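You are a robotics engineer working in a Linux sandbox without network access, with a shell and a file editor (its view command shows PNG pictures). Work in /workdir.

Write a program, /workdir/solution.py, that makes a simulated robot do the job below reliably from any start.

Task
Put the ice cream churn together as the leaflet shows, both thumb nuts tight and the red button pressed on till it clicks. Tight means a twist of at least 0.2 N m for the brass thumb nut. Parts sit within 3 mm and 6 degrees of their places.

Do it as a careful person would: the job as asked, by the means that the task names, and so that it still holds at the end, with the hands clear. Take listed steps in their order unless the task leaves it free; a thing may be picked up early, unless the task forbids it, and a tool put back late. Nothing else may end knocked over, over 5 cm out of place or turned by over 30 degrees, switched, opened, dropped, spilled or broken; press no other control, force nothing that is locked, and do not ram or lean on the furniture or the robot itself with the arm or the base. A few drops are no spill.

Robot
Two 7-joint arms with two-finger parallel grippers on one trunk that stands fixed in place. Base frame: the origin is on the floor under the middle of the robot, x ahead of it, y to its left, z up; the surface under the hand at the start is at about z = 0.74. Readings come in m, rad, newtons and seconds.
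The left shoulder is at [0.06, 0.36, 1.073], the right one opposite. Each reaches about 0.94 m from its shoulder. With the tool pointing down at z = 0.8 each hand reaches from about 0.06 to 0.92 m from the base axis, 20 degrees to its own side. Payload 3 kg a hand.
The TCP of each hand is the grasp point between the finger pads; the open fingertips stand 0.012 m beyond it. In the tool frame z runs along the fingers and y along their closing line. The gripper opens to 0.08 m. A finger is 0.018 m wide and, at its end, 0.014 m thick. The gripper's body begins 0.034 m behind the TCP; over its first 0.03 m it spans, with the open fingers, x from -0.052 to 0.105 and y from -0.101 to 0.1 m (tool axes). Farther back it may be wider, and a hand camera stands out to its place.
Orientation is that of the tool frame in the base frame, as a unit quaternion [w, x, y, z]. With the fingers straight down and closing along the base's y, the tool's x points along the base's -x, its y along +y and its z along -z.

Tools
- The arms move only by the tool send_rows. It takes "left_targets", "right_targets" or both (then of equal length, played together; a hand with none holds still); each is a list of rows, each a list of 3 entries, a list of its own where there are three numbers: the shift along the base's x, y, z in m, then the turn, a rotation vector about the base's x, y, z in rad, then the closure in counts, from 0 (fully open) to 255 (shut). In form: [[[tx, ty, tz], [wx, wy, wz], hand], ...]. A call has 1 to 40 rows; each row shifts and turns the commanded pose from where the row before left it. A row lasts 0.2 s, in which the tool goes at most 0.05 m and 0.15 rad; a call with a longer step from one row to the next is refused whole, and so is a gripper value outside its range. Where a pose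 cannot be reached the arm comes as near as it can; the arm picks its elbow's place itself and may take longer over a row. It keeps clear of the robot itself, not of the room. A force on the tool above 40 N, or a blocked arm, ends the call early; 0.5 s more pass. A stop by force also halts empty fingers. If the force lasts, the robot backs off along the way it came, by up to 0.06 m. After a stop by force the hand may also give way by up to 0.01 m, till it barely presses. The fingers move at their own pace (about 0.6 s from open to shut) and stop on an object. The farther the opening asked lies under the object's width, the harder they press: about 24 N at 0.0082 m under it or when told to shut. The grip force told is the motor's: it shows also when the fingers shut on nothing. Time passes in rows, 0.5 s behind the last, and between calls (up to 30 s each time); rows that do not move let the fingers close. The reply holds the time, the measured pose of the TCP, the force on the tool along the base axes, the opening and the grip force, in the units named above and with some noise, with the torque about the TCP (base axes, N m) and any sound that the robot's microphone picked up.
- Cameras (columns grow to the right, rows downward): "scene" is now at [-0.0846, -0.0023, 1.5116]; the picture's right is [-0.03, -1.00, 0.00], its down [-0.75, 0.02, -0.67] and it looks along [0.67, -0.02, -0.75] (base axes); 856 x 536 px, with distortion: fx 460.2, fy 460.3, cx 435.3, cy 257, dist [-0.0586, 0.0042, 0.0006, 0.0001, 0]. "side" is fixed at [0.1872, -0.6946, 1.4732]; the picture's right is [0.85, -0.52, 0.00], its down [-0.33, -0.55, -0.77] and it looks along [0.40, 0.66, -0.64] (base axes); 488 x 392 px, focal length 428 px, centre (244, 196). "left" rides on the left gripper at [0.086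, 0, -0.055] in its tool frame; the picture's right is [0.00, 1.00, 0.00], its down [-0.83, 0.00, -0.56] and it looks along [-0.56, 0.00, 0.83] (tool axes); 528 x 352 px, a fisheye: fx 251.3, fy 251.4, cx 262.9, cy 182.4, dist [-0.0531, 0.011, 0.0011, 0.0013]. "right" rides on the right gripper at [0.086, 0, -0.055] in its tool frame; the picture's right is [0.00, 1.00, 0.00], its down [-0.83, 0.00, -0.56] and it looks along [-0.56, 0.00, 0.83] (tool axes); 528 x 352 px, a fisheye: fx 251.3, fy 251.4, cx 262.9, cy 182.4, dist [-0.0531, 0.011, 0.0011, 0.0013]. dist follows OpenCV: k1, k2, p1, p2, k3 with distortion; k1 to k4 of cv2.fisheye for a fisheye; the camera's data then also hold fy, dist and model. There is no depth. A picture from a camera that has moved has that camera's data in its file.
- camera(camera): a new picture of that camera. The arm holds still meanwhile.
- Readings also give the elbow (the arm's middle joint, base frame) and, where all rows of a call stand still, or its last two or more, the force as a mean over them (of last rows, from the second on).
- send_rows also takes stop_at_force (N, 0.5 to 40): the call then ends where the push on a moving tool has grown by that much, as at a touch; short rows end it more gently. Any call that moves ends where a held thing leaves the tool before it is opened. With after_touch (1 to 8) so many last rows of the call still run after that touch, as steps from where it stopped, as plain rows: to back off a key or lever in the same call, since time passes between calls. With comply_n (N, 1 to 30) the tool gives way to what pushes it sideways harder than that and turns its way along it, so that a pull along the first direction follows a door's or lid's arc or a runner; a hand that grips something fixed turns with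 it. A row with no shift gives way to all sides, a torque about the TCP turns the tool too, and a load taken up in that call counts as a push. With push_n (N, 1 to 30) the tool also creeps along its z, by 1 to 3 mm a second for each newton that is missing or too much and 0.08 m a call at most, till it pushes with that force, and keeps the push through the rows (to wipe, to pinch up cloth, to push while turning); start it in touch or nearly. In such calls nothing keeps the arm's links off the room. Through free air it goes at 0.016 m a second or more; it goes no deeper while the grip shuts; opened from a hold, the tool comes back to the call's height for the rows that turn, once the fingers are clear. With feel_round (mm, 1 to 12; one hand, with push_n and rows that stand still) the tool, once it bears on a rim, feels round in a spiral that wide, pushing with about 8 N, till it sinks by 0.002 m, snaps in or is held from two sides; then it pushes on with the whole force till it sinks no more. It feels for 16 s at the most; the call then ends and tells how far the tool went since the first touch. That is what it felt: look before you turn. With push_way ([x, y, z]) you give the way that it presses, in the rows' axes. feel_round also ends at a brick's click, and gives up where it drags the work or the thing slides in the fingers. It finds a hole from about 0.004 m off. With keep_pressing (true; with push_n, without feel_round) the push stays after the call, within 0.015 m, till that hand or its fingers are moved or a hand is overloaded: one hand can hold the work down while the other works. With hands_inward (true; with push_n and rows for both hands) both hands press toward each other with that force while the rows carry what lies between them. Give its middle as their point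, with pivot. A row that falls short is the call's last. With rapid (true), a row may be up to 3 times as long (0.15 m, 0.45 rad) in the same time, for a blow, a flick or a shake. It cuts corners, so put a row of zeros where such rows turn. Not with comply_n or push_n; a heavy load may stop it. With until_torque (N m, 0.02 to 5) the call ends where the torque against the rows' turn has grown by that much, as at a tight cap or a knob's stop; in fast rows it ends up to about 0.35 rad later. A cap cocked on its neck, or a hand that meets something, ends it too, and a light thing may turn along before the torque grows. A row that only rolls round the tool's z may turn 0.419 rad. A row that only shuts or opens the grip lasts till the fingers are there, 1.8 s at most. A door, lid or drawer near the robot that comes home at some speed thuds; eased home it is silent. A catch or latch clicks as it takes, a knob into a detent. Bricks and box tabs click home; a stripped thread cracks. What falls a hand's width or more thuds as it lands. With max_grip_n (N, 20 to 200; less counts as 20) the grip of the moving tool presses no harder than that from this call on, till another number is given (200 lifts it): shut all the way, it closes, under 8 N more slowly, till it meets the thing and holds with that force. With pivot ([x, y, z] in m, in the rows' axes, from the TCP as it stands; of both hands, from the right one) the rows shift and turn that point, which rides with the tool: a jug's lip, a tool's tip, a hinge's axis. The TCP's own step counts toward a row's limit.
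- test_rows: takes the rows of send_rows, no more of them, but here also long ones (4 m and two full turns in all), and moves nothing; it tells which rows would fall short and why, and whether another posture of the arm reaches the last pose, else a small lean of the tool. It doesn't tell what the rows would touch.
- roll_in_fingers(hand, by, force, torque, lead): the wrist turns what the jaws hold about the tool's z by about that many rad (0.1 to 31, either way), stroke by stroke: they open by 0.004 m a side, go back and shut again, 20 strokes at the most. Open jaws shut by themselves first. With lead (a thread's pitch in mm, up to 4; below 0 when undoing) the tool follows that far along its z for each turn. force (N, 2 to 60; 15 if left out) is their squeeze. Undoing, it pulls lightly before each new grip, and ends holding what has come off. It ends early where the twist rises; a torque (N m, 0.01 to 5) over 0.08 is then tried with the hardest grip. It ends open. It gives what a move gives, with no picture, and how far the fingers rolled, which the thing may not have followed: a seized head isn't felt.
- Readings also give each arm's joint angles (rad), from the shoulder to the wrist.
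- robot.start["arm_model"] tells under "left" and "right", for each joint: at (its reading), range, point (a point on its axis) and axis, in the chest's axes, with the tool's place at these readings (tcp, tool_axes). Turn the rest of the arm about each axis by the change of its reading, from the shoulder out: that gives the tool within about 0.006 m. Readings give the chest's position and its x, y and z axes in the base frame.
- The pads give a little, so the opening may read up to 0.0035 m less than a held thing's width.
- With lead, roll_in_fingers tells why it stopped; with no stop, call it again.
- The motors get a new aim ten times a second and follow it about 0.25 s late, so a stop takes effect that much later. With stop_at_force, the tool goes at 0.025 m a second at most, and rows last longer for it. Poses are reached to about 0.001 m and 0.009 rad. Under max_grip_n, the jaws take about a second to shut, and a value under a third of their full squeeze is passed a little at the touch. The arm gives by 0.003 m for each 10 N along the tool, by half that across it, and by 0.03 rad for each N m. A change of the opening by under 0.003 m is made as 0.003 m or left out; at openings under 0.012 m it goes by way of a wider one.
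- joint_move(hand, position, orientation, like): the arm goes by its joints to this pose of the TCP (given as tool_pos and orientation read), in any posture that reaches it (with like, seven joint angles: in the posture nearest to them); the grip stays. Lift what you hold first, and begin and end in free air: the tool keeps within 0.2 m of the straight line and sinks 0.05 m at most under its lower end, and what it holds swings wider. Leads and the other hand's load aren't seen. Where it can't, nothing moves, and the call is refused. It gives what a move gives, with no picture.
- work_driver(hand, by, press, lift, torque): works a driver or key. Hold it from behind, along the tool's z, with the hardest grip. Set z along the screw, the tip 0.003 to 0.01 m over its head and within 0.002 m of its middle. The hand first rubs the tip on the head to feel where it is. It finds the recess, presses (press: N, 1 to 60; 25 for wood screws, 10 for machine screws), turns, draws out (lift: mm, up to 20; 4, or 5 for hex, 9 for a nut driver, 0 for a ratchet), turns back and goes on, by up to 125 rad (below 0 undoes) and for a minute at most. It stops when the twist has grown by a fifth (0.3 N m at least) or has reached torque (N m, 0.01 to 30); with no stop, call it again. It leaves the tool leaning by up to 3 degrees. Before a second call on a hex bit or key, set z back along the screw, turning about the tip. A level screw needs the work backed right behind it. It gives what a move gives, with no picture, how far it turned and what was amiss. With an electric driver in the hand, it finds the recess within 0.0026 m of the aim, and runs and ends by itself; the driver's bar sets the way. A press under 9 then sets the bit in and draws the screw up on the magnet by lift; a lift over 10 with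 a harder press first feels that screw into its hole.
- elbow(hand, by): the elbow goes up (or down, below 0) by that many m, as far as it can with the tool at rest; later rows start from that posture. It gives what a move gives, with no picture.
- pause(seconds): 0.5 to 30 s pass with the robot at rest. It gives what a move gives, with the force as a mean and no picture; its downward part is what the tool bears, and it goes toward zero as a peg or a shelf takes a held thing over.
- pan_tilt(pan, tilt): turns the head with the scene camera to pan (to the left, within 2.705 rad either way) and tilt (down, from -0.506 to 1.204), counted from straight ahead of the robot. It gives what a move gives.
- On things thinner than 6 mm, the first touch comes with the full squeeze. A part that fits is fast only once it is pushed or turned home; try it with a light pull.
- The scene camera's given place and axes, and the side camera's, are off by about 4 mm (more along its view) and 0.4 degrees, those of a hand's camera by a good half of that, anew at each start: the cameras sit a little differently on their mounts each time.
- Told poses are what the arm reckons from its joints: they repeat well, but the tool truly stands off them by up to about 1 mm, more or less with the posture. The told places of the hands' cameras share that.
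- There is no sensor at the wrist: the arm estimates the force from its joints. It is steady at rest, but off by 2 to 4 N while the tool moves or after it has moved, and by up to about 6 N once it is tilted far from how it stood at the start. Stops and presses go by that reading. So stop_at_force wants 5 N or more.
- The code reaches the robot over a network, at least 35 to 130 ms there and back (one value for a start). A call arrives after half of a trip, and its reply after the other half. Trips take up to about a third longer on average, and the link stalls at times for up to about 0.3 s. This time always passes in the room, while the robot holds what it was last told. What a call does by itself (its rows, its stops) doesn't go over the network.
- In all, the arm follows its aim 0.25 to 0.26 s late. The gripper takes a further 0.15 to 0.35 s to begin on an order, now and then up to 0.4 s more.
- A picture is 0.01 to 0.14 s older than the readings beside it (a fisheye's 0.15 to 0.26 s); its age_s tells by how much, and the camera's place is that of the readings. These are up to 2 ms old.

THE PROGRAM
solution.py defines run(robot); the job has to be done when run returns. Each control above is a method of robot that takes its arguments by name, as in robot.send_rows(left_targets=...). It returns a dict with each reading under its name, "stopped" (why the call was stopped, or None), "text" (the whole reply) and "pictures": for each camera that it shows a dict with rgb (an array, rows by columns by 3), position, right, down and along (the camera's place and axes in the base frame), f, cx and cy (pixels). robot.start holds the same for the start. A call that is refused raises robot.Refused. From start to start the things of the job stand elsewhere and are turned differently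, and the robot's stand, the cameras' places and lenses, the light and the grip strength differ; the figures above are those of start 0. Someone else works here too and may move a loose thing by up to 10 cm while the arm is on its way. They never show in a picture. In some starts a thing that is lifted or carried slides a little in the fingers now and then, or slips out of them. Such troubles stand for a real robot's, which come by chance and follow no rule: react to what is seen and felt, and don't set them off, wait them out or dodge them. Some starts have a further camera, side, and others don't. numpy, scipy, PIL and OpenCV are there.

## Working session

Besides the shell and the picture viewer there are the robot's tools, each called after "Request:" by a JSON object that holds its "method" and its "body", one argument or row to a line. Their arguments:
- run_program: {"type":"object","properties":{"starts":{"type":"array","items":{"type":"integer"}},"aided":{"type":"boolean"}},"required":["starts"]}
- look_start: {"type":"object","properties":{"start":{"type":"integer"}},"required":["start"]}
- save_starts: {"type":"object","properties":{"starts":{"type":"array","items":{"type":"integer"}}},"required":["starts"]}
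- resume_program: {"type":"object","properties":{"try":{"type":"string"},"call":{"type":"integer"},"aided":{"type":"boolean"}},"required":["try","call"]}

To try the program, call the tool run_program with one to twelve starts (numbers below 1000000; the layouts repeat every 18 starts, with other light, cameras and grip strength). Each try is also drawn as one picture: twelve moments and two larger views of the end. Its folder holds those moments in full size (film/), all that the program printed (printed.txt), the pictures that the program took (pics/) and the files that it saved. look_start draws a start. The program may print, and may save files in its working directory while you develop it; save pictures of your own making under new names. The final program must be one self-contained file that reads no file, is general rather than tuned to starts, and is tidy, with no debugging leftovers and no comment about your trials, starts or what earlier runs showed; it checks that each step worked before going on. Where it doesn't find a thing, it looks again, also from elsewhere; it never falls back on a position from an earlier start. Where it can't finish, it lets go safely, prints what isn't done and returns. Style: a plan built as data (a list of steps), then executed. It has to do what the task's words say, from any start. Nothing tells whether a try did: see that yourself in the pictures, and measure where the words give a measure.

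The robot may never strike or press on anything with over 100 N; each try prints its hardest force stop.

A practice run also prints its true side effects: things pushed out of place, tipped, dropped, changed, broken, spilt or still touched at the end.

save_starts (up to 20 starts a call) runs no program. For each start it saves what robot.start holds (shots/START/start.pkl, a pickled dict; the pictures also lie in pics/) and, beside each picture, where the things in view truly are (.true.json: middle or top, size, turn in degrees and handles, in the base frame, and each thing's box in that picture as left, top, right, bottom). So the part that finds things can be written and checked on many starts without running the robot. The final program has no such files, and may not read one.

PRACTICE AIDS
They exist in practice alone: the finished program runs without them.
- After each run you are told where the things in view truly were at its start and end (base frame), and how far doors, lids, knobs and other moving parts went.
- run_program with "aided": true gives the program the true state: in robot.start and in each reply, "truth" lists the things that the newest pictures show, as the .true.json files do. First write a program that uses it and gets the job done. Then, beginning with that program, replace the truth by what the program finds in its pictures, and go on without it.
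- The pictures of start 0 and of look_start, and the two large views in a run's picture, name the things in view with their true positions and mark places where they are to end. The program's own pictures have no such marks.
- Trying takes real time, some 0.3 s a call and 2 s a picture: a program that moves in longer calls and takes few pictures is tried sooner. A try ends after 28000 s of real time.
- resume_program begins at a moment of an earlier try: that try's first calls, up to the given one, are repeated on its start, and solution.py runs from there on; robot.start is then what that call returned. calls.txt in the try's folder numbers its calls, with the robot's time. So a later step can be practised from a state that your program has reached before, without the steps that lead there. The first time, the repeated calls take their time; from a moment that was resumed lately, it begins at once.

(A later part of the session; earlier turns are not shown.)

```bash
cd /workdir && cat src/e_bench.py
```

```text
# ---------------------------------------------------------------- the workbench: finding, taking and carrying things

CRUISE_Z = TABLE_Z + 0.21  # empty hands cross the table no lower than this
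SLIDE = 0.01               # allowance for a load that slides down in the fingers
LEANS = (0, -15, 15, -30, 30, -45, 45)


@dataclass(eq=False)
class Thing:
    name: str
    kind: Kind
    frame: np.ndarray = None  # where it is; None if that is unknown
    last: np.ndarray = None   # where it was last seen
    seat: np.ndarray = None   # its pose in the pail's frame, once it is put in
    fallen: bool = False      # whether it may lie otherwise than upright
    missed: list = field(default_factory=list)  # where a hand has looked for it in vain

    @property
    def middle(self):
        return apply(self.frame, self.kind.shape.centre)

    @property
    def toppled(self):
        return tilt_of(self.frame) > 1

    def handles(self):
        """All grasps on it as it lies, also those with a leaning hand."""
        return self.kind.grasps(range(-165, 181, 15), rest=self.frame) if self.toppled else self.kind.grasps(LEANS)


@dataclass
class Transfer:
    cost: float
    arm: Arm
    grasp: Grasp
    goal: np.ndarray  # the thing in the base frame


class Bench:
    def __init__(self, robot):
        self.robot = robot
        self.sounds = []  # what the microphone has picked up
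        self.arms = [Arm(robot, name, self.sounds) for name in ("left", "right")]
        names = ("pail", "leaflet", "carton", "lid", "bridge", "can", "paddle", "crank", "nut", "nut", "button")
        self.things = [Thing(name, KINDS[name]) for name in names]
        self.pail, self.parts = self.things[0], self.things[3:]
        self.table = []  # points at which things were seen to stand

    def named(self, name):
        return [thing for thing in self.things if thing.name == name]

    def loose(self):
        """The parts that lie about in known places."""
        held = [arm.thing for arm in self.arms]
        return [part for part in self.parts if part.seat is None and part.frame is not None and part not in held]

    def riders(self, thing):
        """The parts that move with a thing."""
        return [part for part in self.parts if thing is self.pail and part.seat is not None]

    def place(self, thing, frame):
        thing.frame, thing.last = frame, thing.last if frame is None else frame
        for rider in self.riders(thing):
            rider.frame = None if frame is None else frame @ rider.seat
        if thing.seat is not None:
            thing.seat = inv(self.pail.frame) @ frame

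    def bodies(self, *but):
        return [(t.kind.shape, t.frame) for t in self.things if t.frame is not None and t not in but]

    def surroundings(self, thing):
        """The bodies that stay where they are when a thing moves, and those that go with it."""
        riders = self.riders(thing)
        return self.bodies(thing, *riders), [(rider.kind.shape, rider.seat) for rider in riders]

    def cloud(self, thing):
        """Points on everything that does not move with this thing."""
        clouds = [apply(frame, shape.cloud) for shape, frame in self.surroundings(thing)[0]]
        return np.vstack([np.zeros((1, 3)), *clouds])

    def on_table(self, points):
        return Delaunay(self.table, qhull_options="QJ").find_simplex(points) >= 0

    # -- finding

    def spot(self, view, thing, near=None, within=0.0, to_beat=0.0, rests=None):
        """Searches one picture for a thing, all over the table or near a point."""
        def allowed(point, margin):
            if near is not None:
                return apart(point, near) < within + margin
            if not kind.grips:
                return 0.8 - margin < point[0] < 1.3 + margin and abs(point[1]) < 0.7 + margin
            return 0.25 - margin < point[0] < 1.03 + margin and abs(point[1]) < 0.68 + margin and \
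                all(apart(point, place) > 0.02 - margin for place in thing.missed)

        kind, obstacles = thing.kind, cKDTree(self.cloud(thing))
        distance = 1.35 * (view.eye[2] - TABLE_Z) if near is None else np.linalg.norm(view.eye - near)
        for frame, quality in detect(view, kind, rests or kind.rests(thing.fallen), *self.surroundings(thing),
                                     allowed, distance):
            crowded = np.mean(obstacles.query(apply(frame, kind.shape.cloud))[0] < 5 * MM) > 0.15
            if quality > max(kind.sure, to_beat) and (rests or not crowded):
                stands = thing.last is not None and tilt_of(frame) + tilt_of(thing.last) < 0.5
                self.place(thing, untwisted(frame, thing.last, kind.period) if stands and kind.grips else frame)
                self.table += [frame[:2, 3]] if kind.grips and not thing.fallen else []
                return True
        return False

    def survey(self):
        """Looks over the whole table from the head, with the arms out of the way."""
        for arm in self.arms:
            self.park(arm)
        self.robot.pan_tilt(pan=0.05, tilt=0.8)
        view = View(self.robot.camera(camera="scene")["pictures"]["scene"])
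        for thing in self.things:
            if thing.frame is None and thing.seat is None:
                self.spot(view, thing, to_beat=thing.kind.sure + 0.1 * (thing in self.parts))

    def lookouts(self):
        """Poses from which a hand's camera sees the table from other sides."""
        middle = self.pail.frame[:3, 3] if self.pail.frame is not None else np.array([0.62, 0, 0])
        for ahead, aside, yaw in ((0.05, 0.17, 1.3), (0.0, 0.36, 0.6), (-0.2, 0.1, 0.0), (-0.2, 0.45, 0.0),
                                  (0.1, 0.3, 2.6)):
            for arm in self.arms:
                tool = pose((middle[0] + ahead, middle[1] + aside * arm.side, 1.05), rot(z=-yaw * arm.side) @ DOWN)
                yield arm, arm.drawn_in(tool, 0.04)

    def find(self, things):
        """Makes sure that the places of these things are known."""
        def missing():
            return [thing for thing in things if thing.frame is None]

        if missing():
            self.survey()
        for arm, tool in self.lookouts():
            if missing():
                self.travel(arm, tool)
                view = arm.look()
                for thing in missing():
                    if thing.seat is None:
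                        self.spot(view, thing)
        for thing in missing():
            thing.missed.clear()
            thing.fallen = True
            raise Mishap(f"the {thing.name} is nowhere to be seen")

    def refine(self, view, thing):
        """Measures a thing in a close picture, and searches around if it isn't where it was. Gives how far it is."""
        kind, before, near = thing.kind, thing.frame, thing.middle
        frame, quality = fit_resting(view, kind.shape, before, *self.surroundings(thing))
        self.place(thing, untwisted(frame, before, kind.period))
        doubt = thing.fallen or quality < kind.sure + 0.15
        if doubt and not self.spot(view, thing, near, 0.04, quality + 0.02) and quality < kind.sure:
            if not self.spot(view, thing, near, 0.14):
                self.place(thing, None)
                thing.missed += [] if self.riders(thing) else [before[:3, 3]]
                raise Mishap(f"the {thing.name} is not where it was")
        return apart(thing.frame, before)

    def glance_around(self, view, thing):
        """Brings the places of a thing's neighbours up to date, as far as the picture shows them."""
        for part in self.loose():
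            if part is not thing and apart(part.middle, thing.middle) < 0.25:
                if outline(view, part.kind.shape, part.frame, self.bodies(part), 100).seen > 0.7:
                    any(self.spot(view, part, part.middle, within, part.kind.sure + 0.1) for within in (0.03, 0.12))

    def look_at(self, point, height, turn=0.0):
        """Takes a picture from the handiest hand, held over a point and turned by about so much. Gives both."""
        def effort(choice):
            arm, tool = choice
            turned = abs(arm.lean_and_yaw(tool)[1] - arm.lean_and_yaw(arm.aim)[1])
            return arm.strain(tool) + 30 * apart(tool, point) + apart(tool, arm.aim) + 0.3 * abs(turned - turn)

        choices = [(arm, arm.drawn_in(pose((*point[:2], TABLE_Z + height), rot(z=yaw) @ DOWN), 0.012))
                   for arm in self.arms for yaw in arm.lean_and_yaw(arm.aim)[1] + np.radians(ANY_TURN)]
        arm, tool = min(choices, key=effort)
        self.travel(arm, at_height(tool, self.headroom(arm, [tool], 0.02)[0]))
        return arm, arm.look()

    def inspect(self, thing):
        _, view = self.look_at(thing.middle, 0.04 + 1.6 * thing.kind.shape.radius)
        self.refine(view, thing)
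        self.glance_around(view, thing)

    # -- moving among the things

    def park(self, arm):
        if np.linalg.norm((arm.tool - arm.home)[:3, 3]) > 0.02:
            arm.follow(self.route(arm, arm.home), 0.048)
        if arm.swivel > 0.6:
            arm.raise_elbow()

    def make_way_for(self, arm):
        self.park(self.arms[arm is self.arms[0]])
        if arm.swivel > 1.4 and not arm.thing:
            arm.follow(self.route(arm, arm.ready), 0.048)
            arm.unwind()

    def travel(self, arm, goal):
        self.make_way_for(arm)
        arm.follow(self.route(arm, goal), 0.025 if arm.thing else 0.048)
        if not arm.thing:
            arm.open(FULLY_OPEN)

    def headroom(self, arm, path, margin):
        """For each pose, the least height from which the hand and its load are clear of everything."""
        points = self.cloud(arm.thing)
        obstacles, opening = cKDTree(points), arm.width if arm.thing else FULLY_OPEN
        load = np.zeros((1, 3))
        if arm.thing:
            load = apply(arm.hold, arm.thing.kind.shape.cloud[::2])
            load = np.vstack([load, load + SLIDE * UP])

        def clear(tool):
            carried = apply(tool, load)
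            return min(hand_over_table(tool, opening), carried[:, 2].min() - TABLE_Z) >= margin and \
                obstacles.query(carried, distance_upper_bound=margin)[0].min() >= margin and \
                arm.clearance(tool, opening, points) >= margin

        lifts = np.arange(0, 0.4, 0.008)
        return np.array([tool[2, 3] + next((lift for lift in lifts if clear(shifted(tool, lift * UP))), lifts[-1])
                         for tool in path])

    def route(self, arm, goal):
        """Straight up, across and down. A load goes no higher than it has to."""
        path = [arm.aim, *arm.between(arm.aim, goal, 0.015 if arm.thing else 0.04, 0.13)]
        if arm.thing:
            path = [at_height(tool, min(arm.aim[2, 3], goal[2, 3])) for tool in path]
        elif apart(arm.aim, goal) > 0.05:
            path = [at_height(tool, max(tool[2, 3], CRUISE_Z)) for tool in path]
        heights = np.pad(self.headroom(arm, path, 0.012 if arm.thing else 0.02), 1, "edge")
        heights = np.max([heights[:-2], heights[1:-1], heights[2:]], axis=0)
        heights = np.minimum(np.maximum.accumulate(heights), np.maximum.accumulate(heights[::-1])[::-1])
        return [*map(at_height, path, heights), goal]

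    # -- choosing a grasp

    @staticmethod
    def awkwardness(arm, tool, opening, points, margin=5 * MM):
        """The cost of bringing the hand down to a pose; infinite if it would touch something."""
        if hand_over_table(tool, opening) < 0.5 * MM:
            return np.inf
        over = backed_off(tool)
        cost = max(arm.strain(tool), arm.strain(at_height(over, max(tool[2, 3] + 0.1, CRUISE_Z))))
        if cost == np.inf:
            return np.inf
        room = FAR
        for frame in (tool, over, shifted(over, 0.03 * UP), shifted(over, 0.06 * UP)):
            room = min(room, arm.clearance(frame, opening, points))
            if room < margin:
                return np.inf
        return cost + 2 * (1 - room / FAR) ** 2

    def takings(self, thing, grasps, margin=5 * MM):
        """The (arm, grasp) pairs by which a thing can be taken where it lies."""
        points = self.cloud(thing)
        return ((arm, grasp) for grasp in grasps for arm in self.arms
                if self.awkwardness(arm, thing.frame @ grasp.frame, grasp.gape, points, margin) < np.inf)

    def transfers(self, thing, start, goals, takings, gap=GAPE, margin=8 * MM):
        """All ways for one hand to bring a thing from start to one of the goals, the easiest first."""
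        points, costs, found = self.cloud(thing), {}, []
        for arm, grasp in takings:
            taking = self.awkwardness(arm, start @ grasp.frame, grasp.gape, points)
            for goal in goals if taking < np.inf else ():
                tool = goal @ grasp.frame
                key = arm, *np.round(tool, 3).ravel()
                if key not in costs:
                    costs[key] = self.awkwardness(arm, tool, grasp.width + gap, points, margin)
                if costs[key] < np.inf:
                    turn = arm.lean_and_yaw(tool)[1] - arm.lean_and_yaw(start @ grasp.frame)[1]
                    found.append(Transfer(taking + costs[key] + 0.1 * abs(turn), arm, grasp, goal))
        return sorted(found, key=lambda transfer: transfer.cost)

    def first_reachable(self, thing, transfers):
        for transfer in transfers[:3] + transfers[3::len(transfers) // 8 + 1]:
            self.make_way_for(transfer.arm)
            ends = [frame @ transfer.grasp.frame for frame in (thing.frame, transfer.goal)]
            over = [shifted(tool, 0.1 * UP) for tool in ends]
            if transfer.arm.can_follow([over[0], ends[0], *over, ends[1]]):
                return transfer
        return None

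    def in_reach(self, frame, spare):
        return {arm for arm in self.arms if arm.forearm(pose((*frame[:2, 3], CRUISE_Z + 0.05), DOWN))[1] > spare}

    # -- taking and letting go

    def take(self, thing, arm, grasp):
        hover = shifted(backed_off(thing.frame @ grasp.frame), 0.015 * UP)
        hover = at_height(hover, self.headroom(arm, [hover], 0.02)[0])
        self.travel(arm, hover)
        view = arm.look()
        moved = self.refine(view, thing)
        self.glance_around(view, thing)
        tool = thing.frame @ grasp.frame
        if moved > 0.03 or np.linalg.norm(rotvec(inv(tool) @ hover)) > 0.6 or \
                self.awkwardness(arm, tool, grasp.gape, self.cloud(thing), 2 * MM) == np.inf:
            raise Mishap(f"the {thing.name} does not lie as it did")
        arm.open(grasp.gape)
        arm.follow([at_height(backed_off(tool), hover[2, 3]), backed_off(tool)], 0.02)
        if self.refine(arm.look(), thing) > 5 * MM:
            raise Mishap(f"the {thing.name} has moved")
        arm.settle(thing.frame @ grasp.frame, 0.8 * MM)
        arm.width = grasp.width
        arm.shut()
        arm.send(arm.still(1))
        if not arm.grips():
            arm.open(FULLY_OPEN)
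            raise Astray(thing, "did not come between the fingers")
        off_centre = (inv(arm.tool) @ thing.frame @ grasp.frame)[1, 3]
        self.place(thing, shifted(thing.frame, -off_centre * arm.tool[:3, 1]))
        frame, quality = self.measure(arm.look(), thing, slack_of((3, 3, 0.1), (0.1, 0.1, 5)))
        arm.thing, arm.width = thing, arm.read("opening")
        arm.hold = inv(arm.tool) @ (frame if quality > 0.55 else thing.frame)

    def measure(self, view, thing, slack, axes=None, reaches=(6, 4, 2.5, 1.5)):
        frame, quality = fit(view, thing.kind.shape, thing.frame, self.bodies(thing), slack, axes, reaches)
        return untwisted(frame, thing.frame, thing.kind.period), quality

    def check_hold(self, arm, view):
        """Measures how the thing sits in the fingers; that it has slid is believed only where it clearly shows.

        Tells whether the result can be trusted: the pads sink in farther when a thing hangs at their edge."""
        thing, tool = arm.thing, arm.tool
        shape, held = thing.kind.shape, tool @ arm.hold
        thing.frame, swing = held, np.array([3, 8]) * (shape.radius > 0.025)
        fits = [(held, 0.55), self.measure(view, thing, slack_of((1, 0.3, 0.1), (0.2, 0.2, 2)), tool)]
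        for drop in (3 * MM, 14 * MM):
            thing.frame = shifted(held, drop * tool[:3, 2])
            frame, quality = self.measure(view, thing, slack_of((3, 0.5, 3), (*swing, 5)), tool, (16, 9, 5, 2.5, 1.5))
            rise = max((apply(frame, shape.centre) - apply(held, shape.centre))[2], 0)
            fits.append((frame, quality - 0.05 - 0.1 * rise / MM))
        thing.frame, quality = max(fits, key=lambda result: result[1])
        arm.hold = inv(tool) @ thing.frame
        return quality > 0.7 or arm.read("opening") > arm.width - 0.45 * MM

    def let_go(self, arm, gap=GAPE):
        thing, arm.thing = arm.thing, None
        self.place(thing, arm.tool @ arm.hold)
        arm.open(arm.width + gap)

    def free_places(self, thing, towards):
        """For each spot of the table with room for a thing as it lies, its poses there; the handiest spot first."""
        shape, points = thing.kind.shape, self.cloud(thing)
        grid = np.mgrid[0.3:0.85:0.025, -0.5:0.55:0.025].reshape(2, -1).T
        grid = grid[self.on_table(grid)]
        footprints = cKDTree(points[:, :2])
        room = footprints.query(grid)[0]
        elbow_room = cKDTree(points[points[:, 2] > TABLE_Z + 0.04, :2]).query(grid)[0]
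        way = np.linalg.norm(grid - thing.middle[:2], axis=1) + np.linalg.norm(grid - towards[:2], axis=1)
        order = np.argsort(way + 4 * np.maximum(0.08 - room, 0) + 3 * np.maximum(0.14 - elbow_room, 0))
        lie = (thing.frame if thing.toppled else upright(thing.frame))[:3, :3]
        rest = shape.grounded(pose(-lie @ shape.centre, lie))
        for gap, spot in itertools.product((0.025, 0.012), grid[order][room[order] > 0.04]):
            places = [pose((*spot, 0), rot(z=k * np.pi / 4)) @ rest for k in range(8)]
            places = [place for place in places if footprints.query(apply(place, shape.cloud)[:, :2])[0].min() > gap]
            if places:
                yield places

    def set_down(self, arm, goal):
        """Stands the thing in the fingers on the table."""
        thing = arm.thing
        self.travel(arm, shifted(goal, (0.012 + SLIDE) * UP) @ inv(arm.hold))
        self.check_hold(arm, arm.look())
        tool = goal @ inv(arm.hold)
        tool = shifted(tool, lift_for(tool, arm.width) * UP)
        arm.follow([shifted(tool, 5 * MM * UP)], 0.01)
        arm.lower(tool[2, 3] - MM)
        self.let_go(arm)
        self.place(thing, goal)
        arm.follow([backed_off(arm.aim)], 0.015)

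    def move(self, thing, transfers):
        """Takes a thing to another place on the table by one of these ways. Tells whether any was in reach."""
        transfer = self.first_reachable(thing, transfers)
        if transfer:
            self.take(thing, transfer.arm, transfer.grasp)
            self.set_down(transfer.arm, transfer.goal)
        return bool(transfer)

    def put_back(self, arm):
        """Stands what the fingers hold on a free place of the table."""
        thing, points = arm.thing, self.cloud(arm.thing)
        thing.frame = arm.tool @ arm.hold
        for places in self.free_places(thing, arm.shoulder):
            costs = [self.awkwardness(arm, shifted(p, 0.01 * UP) @ inv(arm.hold), FULLY_OPEN, points) for p in places]
            if min(costs) < np.inf and arm in self.in_reach(places[0], 0.03):
                return self.set_down(arm, places[np.argmin(costs)])
        raise Mishap(f"there is no room to put the {thing.name} down")

    def relay(self, thing, takings, towards, receivers, onward):
        """Sets a part down where one of the receivers can go on with it. Tells whether there was a way.

        onward gives the transfers that are possible from a pose."""
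        hands = {arm for arm, _ in takings}, receivers
        spots = (places for places in self.free_places(thing, towards)
                 if all(arms & self.in_reach(places[0], 0.03) for arms in hands))
        for places in itertools.islice(spots, 0, 90, 3):
            transfers = self.transfers(thing, thing.frame, places, takings)
            best = {id(transfer.goal): transfer for transfer in reversed(transfers)}.values()
            ways = [(t, onward(t.goal)) for t in (best if thing.toppled or thing.kind.period > 1 else transfers[:1])]
            ranked = sorted(((t.cost + then[0].cost, t) for t, then in ways if then), key=lambda pair: pair[0])
            if self.move(thing, [transfer for _, transfer in ranked]):
                return True
        return False

    def tips(self, thing, grasps, start, places):
        """All ways to tip a toppled part by about a quarter turn towards upright, on its way to one of the places."""
        shape, wanted, found = thing.kind.shape, 0 if tilt_of(start) < 2 else np.pi / 2, []
        for grasp, angle in itertools.product(grasps, np.radians((-90, -75, 75, 90))):
            tip = pose(shape.centre, rot(*angle * grasp.frame[:3, 1])) @ pose(-shape.centre)
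            lift = lift_for(shape.grounded(start @ tip) @ grasp.frame, grasp.width)
            if abs(tilt_of(start @ tip) - wanted) < 0.33 and lift < 8 * MM:
                goals = [shifted(shape.grounded(place @ tip), lift * UP) for place in places]
                found += self.transfers(thing, start, goals, itertools.product(self.arms, [grasp]))
        return sorted(found, key=lambda transfer: transfer.cost)

    def upend(self, thing):
        """Tips a toppled part towards upright, or else brings it where that can be done. Tells whether either went."""
        grasps, inward = thing.handles(), thing.middle * (0.5, 1, 1)
        return any(self.move(thing, self.tips(thing, grasps, thing.frame, places))
                   for places in itertools.islice(self.free_places(thing, inward), 0, 30, 5)) or \
            self.relay(thing, list(self.takings(thing, grasps)), inward, set(self.arms),
                       lambda start: self.tips(thing, grasps, start, [start]))
```

```bash
cd /workdir && cat src/c_vision.py src/b_parts2.py
```

```text
# ---------------------------------------------------------------- seeing

HUES = np.radians([[2, 12], [-143, 18], [49, 15], [27, 9]]).astype(np.float32)  # middle and width
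LOOKS = np.zeros((UNKNOWN + 1, 5))  # for each colour: red, blue, brass, wood, lightness
LOOKS[[RED, BLUE, BRASS, WOOD, LINING], [0, 1, 2, 3, 3]] = 1
LOOKS[[HOLE, BLACK, LINING, PALE, SHINY, WHITE], 4] = -2, -1, -0.1, 0.28, 0.6, 1


def tints(rgb):
    """How red, blue, brassy and wooden each pixel is, from 0 to 1."""
    a, b = rgb[..., 0] - (rgb[..., 1] + rgb[..., 2]) / 2, (rgb[..., 1] - rgb[..., 2]) * 0.866
    vivid = np.clip((np.hypot(a, b) / (rgb.mean(-1) + 10) - 0.1) / 0.25, 0, 1)
    return vivid[..., None] * np.exp(-((np.arctan2(b, a)[..., None] - HUES[:, 0]) / HUES[:, 1]) ** 4)


class View:
    """A picture, the pose of its camera and the bodies that always stand in front of it."""

    def __init__(self, picture, correction=np.eye(4)):
        left, _, right = np.linalg.svd(np.column_stack([picture[k] for k in ("right", "down", "along")]))
        self.told = pose(picture["position"], left @ right)
        self.frame = self.told @ correction
        self.focal = np.array([picture["f"], picture.get("fy", picture["f"])])
        self.middle = np.array([picture["cx"], picture["cy"]]) - 0.5
        self.fisheye = picture.get("model") == "fisheye"
        self.lens = np.append(np.array(picture.get("dist", [0, 0]))[3 if self.fisheye else 1::-1], 1)
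        self.size = np.array(picture["rgb"].shape[1::-1])
        self.screens = []
        rgb = cv2.GaussianBlur(np.asarray(picture["rgb"], np.float32), (0, 0), 0.6)
        sample = rgb[::6, ::6].reshape(-1, 3)
        sample = sample[(sample.min(1) > 0.7 * sample.max(1) + 4) & (sample.max(1) < 240)]
        self.rgb = rgb / np.median(sample / sample.mean(1, keepdims=True), 0) if len(sample) else rgb

    @property
    def eye(self):
        return self.frame[:3, 3]

    def project(self, points):
        local = apply(inv(self.frame), points)
        off = np.hypot(local[..., 0], local[..., 1]) + 1e-12
        angle = np.arctan2(off, local[..., 2])
        radius = angle if self.fisheye else np.tan(np.minimum(angle, 1.1))
        scale = radius * np.polyval(self.lens, radius ** 2) / off
        return local[..., :2] * scale[..., None] * self.focal + self.middle

    def on_level(self, pixels, height):
        """Where the rays through these pixels meet a level plane."""
        flat = (np.asarray(pixels, float) - self.middle) / self.focal
        radius = bent = np.linalg.norm(flat, axis=-1, keepdims=True)
        for _ in range(6):
            radius = bent / np.polyval(self.lens, radius ** 2)
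        angle = radius if self.fisheye else np.arctan(radius)
        rays = np.concatenate([unit(flat) * np.sin(angle), np.cos(angle)], -1) @ self.frame[:3, :3].T
        return self.eye + rays * (height - self.eye[2]) / np.minimum(rays[..., 2:], -0.01)

    def shows(self, pixels):
        inside = np.all((pixels > 4) & (pixels < self.size - 5), axis=-1)
        if self.fisheye:
            inside &= np.linalg.norm(pixels - self.size / 2, axis=-1) < self.size[0] / 2 - 10
        return inside

    def maps(self, grain):
        """Tints, lightness against the surroundings and edge direction, at a coarser grain."""
        rgb = cv2.resize(self.rgb, None, fx=1 / grain, fy=1 / grain, interpolation=cv2.INTER_AREA)
        grey = rgb.mean(2) + 6
        around = cv2.resize(cv2.medianBlur(np.minimum(grey[::4, ::4], 255).astype(np.uint8), 17), grey.shape[::-1])
        dx, dy = (cv2.Sobel(rgb, cv2.CV_32F, *way) / (8 * grey[..., None]) for way in ((1, 0), (0, 1)))
        xx, yy, xy = (cv2.GaussianBlur((p * q).sum(2), (0, 0), 0.8) for p, q in ((dx, dx), (dy, dy), (dx, dy)))
        energy = xx + yy + 0.002
        return np.stack([*np.moveaxis(tints(rgb), 2, 0), np.tanh(np.log(grey / around) / 0.35),
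                         (xx - yy) / energy, 2 * xy / energy])


@dataclass
class Outline:
    """The visible edges of a shape in a picture."""
    points: np.ndarray    # in the shape's frame
    pixels: np.ndarray
    normals: np.ndarray
    contrast: np.ndarray  # the expected change of LOOKS along the normal
    seen: float           # share of the shape's outline that nothing else hides


def outline(view, shape, frame, others=(), most=1000):
    size = shape.radius * view.focal[0] / np.linalg.norm(frame[:3, 3] - view.eye)
    local, tangents = shape.edges_from(apply(inv(frame), view.eye), int(min(most, 30 + 10 * size)))
    points, tangents = apply(frame, local), tangents @ frame[:3, :3].T
    distance, rays = np.linalg.norm(points - view.eye, axis=1), unit(points - view.eye)
    across = np.cross(tangents, rays)
    aside = unit(across) * 1.2 / view.focal[0]
    fan = np.vstack([rays, unit(rays + aside), unit(rays - aside)])
    depth, colour = (a.reshape(3, -1) for a in cast([(shape, frame)], view.eye, fan))
    own = (depth[0] > distance - 0.4 * MM) & (colour[1] != colour[2]) & (np.linalg.norm(across, axis=1) > 0.3)
    other_depth, other_colour = (a.reshape(3, -1) for a in cast([*others, *view.screens], view.eye, fan))
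    colour = np.where(other_depth < depth, np.where(colour == HOLE, UNKNOWN, other_colour), colour)
    pixels, ahead, beside = view.project(np.stack([points, points + 0.1 * MM * tangents, points + 0.1 * aside]))
    normals = unit(ahead - pixels) @ [[0, 1], [-1, 0]]
    normals *= np.sign(np.sum(normals * (beside - pixels), 1))[:, None]
    keep = own & (other_depth[0] > distance - 0.4 * MM) & view.shows(pixels)
    keep &= (colour[1] != colour[2]) & (colour[1:].max(0) < UNKNOWN)
    contrast = np.clip(LOOKS[colour[1]] - LOOKS[colour[2]], -1, 1)
    return Outline(local[keep], pixels[keep], normals[keep], contrast[keep], keep.sum() / max(own.sum(), 1))


def match(view, edges, reach):
    """For each edge point: the offset along its normal to the likeliest edge in the picture, and its weight."""
    steps = np.arange(-reach - 2, reach + 2.1, 0.5)
    grid = edges.pixels[:, None] + edges.normals[:, None] * steps[:, None]
    along = (edges.normals @ [[0, 1], [-1, 0]])[:, None]
    strip = sum(cv2.remap(view.rgb, (grid + k * along).astype(np.float32), None, cv2.INTER_CUBIC)
                for k in (-1, 0, 1)).clip(0) / 3
    slope = np.linalg.norm(strip[:, 2:] - strip[:, :-2], axis=2)
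    before, peak, after = slope[:, 2:-4], slope[:, 3:-3], slope[:, 4:-2]
    looks = np.dstack([tints(strip), np.log(strip.mean(2) + 6)])
    change = looks[:, 8:] - looks[:, :-8]
    change[..., 4] = np.tanh(change[..., 4] / 0.25)
    expected = np.abs(edges.contrast).sum(1, keepdims=True)
    agreement = np.einsum("nsc,nc->ns", change, edges.contrast) / np.maximum(expected, 0.1)
    agreement = np.where(expected < 0.3, 0.7, np.clip(1.6 * agreement, 0, 1))
    steps = steps[4:-4]
    merit = (peak > before) * (peak >= after) * np.sqrt(peak) * agreement * np.exp(-(steps / reach) ** 2)
    best = np.arange(len(merit)), merit.argmax(1)
    bend = np.minimum(before[best] - 2 * peak[best] + after[best], -1e-6)
    weight = (merit[best] > 0) * agreement[best] * np.clip((peak[best] - 2) / 8, 0, 1)
    return np.where(weight > 0, steps[best[1]] + 0.25 * (before[best] - after[best]) / bend, 0), weight


def align(view, shapes, frames_at, others, slack, reaches):
    """Finds the numbers x for which the shapes, posed by frames_at(x), match the picture.

    slack is how far each number is expected to lie from zero. Also gives the share of edges that were found;
    shapes that go together may have some play."""
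    x, prior = np.zeros(len(slack)), 1 / np.maximum(slack, 1e-6) ** 2
    for reach in reaches:
        bodies, nudged = list(zip(shapes, frames_at(x))), [frames_at(x + 1e-5 * e) for e in np.eye(len(x))]
        rows = []
        for k, body in enumerate(bodies):
            edges = outline(view, *body, [*others, *bodies[:k], *bodies[k + 1:]])
            if len(edges.points):
                moved = view.project(np.stack([apply(f[k], edges.points) for f in nudged])) - edges.pixels
                rows.append(np.column_stack([*match(view, edges, reach), np.sum(moved * edges.normals, 2).T / 1e-5]))
        if sum(map(len, rows)) < 12:
            return x, 0.0
        rows = np.vstack(rows)
        offset, weight, jacobian, step = rows[:, 0], rows[:, 1], rows[:, 2:], np.zeros(len(x))
        for spread in np.geomspace(reach, max(reach / 4, 0.4), 6):
            weighted = jacobian.T * weight / (1 + ((offset - jacobian @ step) / spread) ** 2)
            step = np.linalg.solve(weighted @ jacobian + np.diag(prior), weighted @ offset - prior * x)
        x = x + step
    return x, float(np.mean((weight > 0.15) & (np.abs(offset - jacobian @ step) < (1 if len(shapes) == 1 else reach))))


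def slack_of(mm, degrees):
    return np.r_[np.array(mm) * MM, np.radians(degrees)]


def nudge(x):
    return pose(x[:3], rot(*x[3:6]))


def fit(view, shape, frame, others, slack, axes=None, reaches=(6, 4, 2.5, 1.5), riders=()):
    """Refines a pose, which may shift and turn by about slack in the given axes. Gives it with its quality.

    riders are (shape, pose) bodies in the shape's frame that move with it."""
    axes = pose(frame[:3, 3]) if axes is None else axes
    shapes, seats = zip((shape, np.eye(4)), *riders)

    def frames_at(x):
        return axes @ nudge(x) @ inv(axes) @ frame @ np.array(seats)

    x, quality = align(view, shapes, frames_at, others, slack, reaches)
    return frames_at(x)[0], quality


def fit_resting(view, shape, frame, others, riders, reaches=(6, 4, 2.5, 1.5)):
    """Refines the pose of a loose thing: perched on something, lying on the table or, most likely, standing on it."""
    if shape.height_in(frame) > 8 * MM:
        return fit(view, shape, frame, others, slack_of((20, 20, 20), (20, 20, 20)), pose(apply(frame, shape.centre)),
                   (2 * reaches[0], *reaches))
    slack = slack_of((20, 20, 1), (5, 5, 20))
    if tilt_of(frame) < 0.3:
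        frame, slack = shape.grounded(upright(frame)), slack_of((20, 20, 0.5), (0, 0, 20))
    if riders:
        reaches = np.maximum(reaches, 1.5 * MM * view.focal[0] / np.linalg.norm(view.eye - frame[:3, 3]))
    frame, quality = fit(view, shape, frame, others, slack, None, reaches, riders)
    return shape.grounded(frame), quality - 0.05 * (tilt_of(frame) > 1)


def slide_template(maps, edges, grain, window):
    """How well an outline matches the maps at each shift within a window."""
    expected = np.abs(edges.contrast).sum(1, keepdims=True)
    weights = edges.contrast / np.maximum(expected, 1)
    nx, ny = edges.normals.T
    score = np.zeros((2 * window + 1,) * 2, np.float32)
    for first, side, table in ((0, 1.5, weights), (0, -1.5, -weights), (5, 0, np.c_[nx * nx - ny * ny, 2 * nx * ny])):
        corners = np.rint((edges.pixels + 0.5) / grain - 0.5 + side * edges.normals).astype(int) + 2
        for point, channel in zip(*np.nonzero(np.abs(table) > 0.15)):
            u, v = corners[point]
            score += table[point, channel] * maps[first + channel, v:v + len(score), u:u + len(score)]
    return score / max(len(nx), 1)


def detect(view, kind, rests, others, riders, allowed, distance):
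    """Poses at which a thing of this kind seems to rest in the picture, as (pose, quality), the best first."""
    shape = kind.shape
    landmarks = [(shape, np.eye(4)), *(rider for rider in riders if rider[0].radius > 0.1)]
    scale = view.focal[0] / distance
    grain = max(1.0, shape.radius * scale / 40)
    window = int(view.focal[0] / grain / 16) + 1
    maps = view.maps(grain)
    presence = cv2.blur(np.tensordot(LOOKS[kind.colour], maps[:5], 1), (3, 3)) + (kind.colour in (STEEL, PALE))
    presence = cv2.dilate(presence, np.ones((2 * window + 5,) * 2))
    maps = np.pad(maps, ((0, 0), (window + 2, window + 4), (window + 2, window + 4)))
    cells = np.argwhere(presence[window::2 * window, window::2 * window] > 0.5)[:, ::-1]
    cells = (2 * cells + 1) * window * grain

    def trials(rest, period):
        """For each cell of the picture, the two best scores and poses of the thing's outline."""
        anchor = apply(rest, shape.cloud.mean(0))
        spread = np.linalg.norm((apply(rest, shape.corners) - anchor)[:, :2], axis=1).max()
        turns = max(1, int(period * max(spread * scale / grain / 5, 3)))
        for cell, spot in zip(cells, view.on_level(cells, anchor[2])):
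            found = []
            for yaw in np.arange(turns) * period / turns if allowed(spot, 1.5 * window * grain / scale) else ():
                frame = pose(spot, rot(z=yaw)) @ shifted(rest, -anchor)
                outlines = [outline(view, mark, frame @ seat, most=160) for mark, seat in landmarks]
                if len(outlines[0].points) > 12 and outlines[0].seen > 0.4:
                    _, score, _, shift = cv2.minMaxLoc(sum(slide_template(maps, o, grain, window) for o in outlines))
                    pixel = cell + grain * (np.array(shift) - window)
                    found.append((score, shifted(frame, view.on_level(pixel, anchor[2]) - spot)))
            yield from sorted(found, key=lambda trial: -trial[0])[:2]

    def credible(frame):
        return allowed(frame[:3, 3], 0) and outline(view, shape, frame, others, most=160).seen > 0.5

    results = []
    for rest in rests:
        frames = filter(credible, (frame for _, frame in sorted(trials(*rest), key=lambda trial: -trial[0])))
        results += [fit_resting(view, shape, frame, others, riders, (4 * grain, 2 * grain, 2, 1.5))
                    for frame in itertools.islice(frames, 3 if results else 6)]
    return sorted((result for result in results if credible(result[0])), key=lambda result: -result[1])

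ANY_TURN = tuple(range(0, 360, 15))
GAPE = 24 * MM


@dataclass
class Grip:
    """A place where the fingers can take a thing (mm)."""
    middle: tuple
    width: float
    standoff: float          # of the TCP over the middle
    spins: tuple = ANY_TURN  # turns of the hand about the thing's axis (degrees)
    aside: float = 0         # of the pads from the middle, where they pinch a wall


@dataclass
class Grasp:
    frame: np.ndarray  # the tool in the thing's frame
    width: float

    @property
    def gape(self):
        """The opening with which the fingers come to the thing."""
        return self.width + GAPE


@dataclass
class Kind:
    shape: Shape
    colour: int
    period: float      # the turn after which it looks the same; 0 where turns are not told apart
    sure: float        # share of its edges that a picture has to show
    grips: tuple = ()  # the first one serves to put it on
    falls: tuple = ()  # the ways it can lie, as turns about z, then y, then x (degrees)

    def rests(self, fallen):
        """Poses in which it rests on the table, each with the turn after which it looks the same."""
        turns = Rotation.from_euler("zyx", [(0, 0, 0), *(self.falls if fallen else ())], degrees=True).as_matrix()
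        return [(self.shape.grounded(pose(rotation=turn)), self.period if abs(turn[2, 2]) > 0.999 else 2 * np.pi)
                for turn in turns]

    def grasps(self, pitches=(0,), spins=None, grips=None, rest=pose(TABLE_Z * UP)):
        """Grasps on a thing that rests so. The tool pitches about the fingers' closing line, which is level."""
        up, grasps = rest[2, :3], []
        for pitch, grip in itertools.product(np.radians(pitches), self.grips[:grips]):
            for aside, spin in itertools.product({grip.aside, -grip.aside}, np.radians(spins or grip.spins)):
                turn, width = rot(z=spin) @ rot(y=pitch) @ DOWN, grip.width * MM
                slope = up @ turn[:, 1]
                turn = rot(*slope * np.cross(up, turn[:, 1])) @ turn
                frame = pose((grip.middle + grip.standoff * up + aside * turn[:, 1]) * MM, turn)
                lift = lift_for(rest @ frame, width)
                frame = shifted(frame, lift * up)
                if abs(slope) < 0.15 and lift < 8 * MM and \
                        all(box_clearance(hand_boxes(width + gap), frame, self.shape.cloud) for gap in (6 * MM, GAPE)):
                    grasps.append(Grasp(frame, width))
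        return grasps


KINDS = {
    "leaflet": Kind(LEAFLET, PALE, 0, 0.4),
    "carton": Kind(CARTON, BLUE, 0, 0.35),
    "pail": Kind(PAIL, WOOD, np.pi, 0.5, tuple(Grip((x, 0, 120), 25, 7, (0, 180)) for x in (STUD_X, -STUD_X))),
    "can": Kind(CAN, STEEL, 0, 0.65, (Grip((0, 0, 84), 3.6, 8, aside=41.7),), ((0, 0, 90),)),
    "paddle": Kind(PADDLE, PALE, np.pi / 2, 0.6,
                   (Grip((0, 0, 143.5), 8, 3, (0, 90, 180, 270)), Grip((0, 0, 122), 12, 2, (45, 135, 225, 315))),
                   ((45, 0, 90),)),
    "lid": Kind(LID, BLUE, 0, 0.6, (Grip((0, 0, 19), 27.5, 7.5),), ((0, 0, 180), (0, 0, 151))),
    "bridge": Kind(BRIDGE, RED, np.pi, 0.6, (Grip((0, 0, 17), 43.5, 6),), ((0, 0, 180), (0, 12, 180), (0, 0, 108))),
    "nut": Kind(NUT, BRASS, np.pi / 4, 0.6, (Grip((0, 0, 10.5), 26, 6.5),), ((0, 0, 180), (15, 0, 90))),
    "crank": Kind(CRANK, BLACK, 2 * np.pi, 0.68, (Grip((0, 0, 8), 25, 6.5, (0, 180)), Grip((60, 0, 33), 20, 3)),
                  ((4, 0, 90), (-4, 0, -90), (0, 25, 180))),
    "button": Kind(BUTTON, RED, 0, 0.7, (Grip((0, 0, 8), 19.5, 7),), ((0, 0, 180), (0, 0, 90))),
}
```

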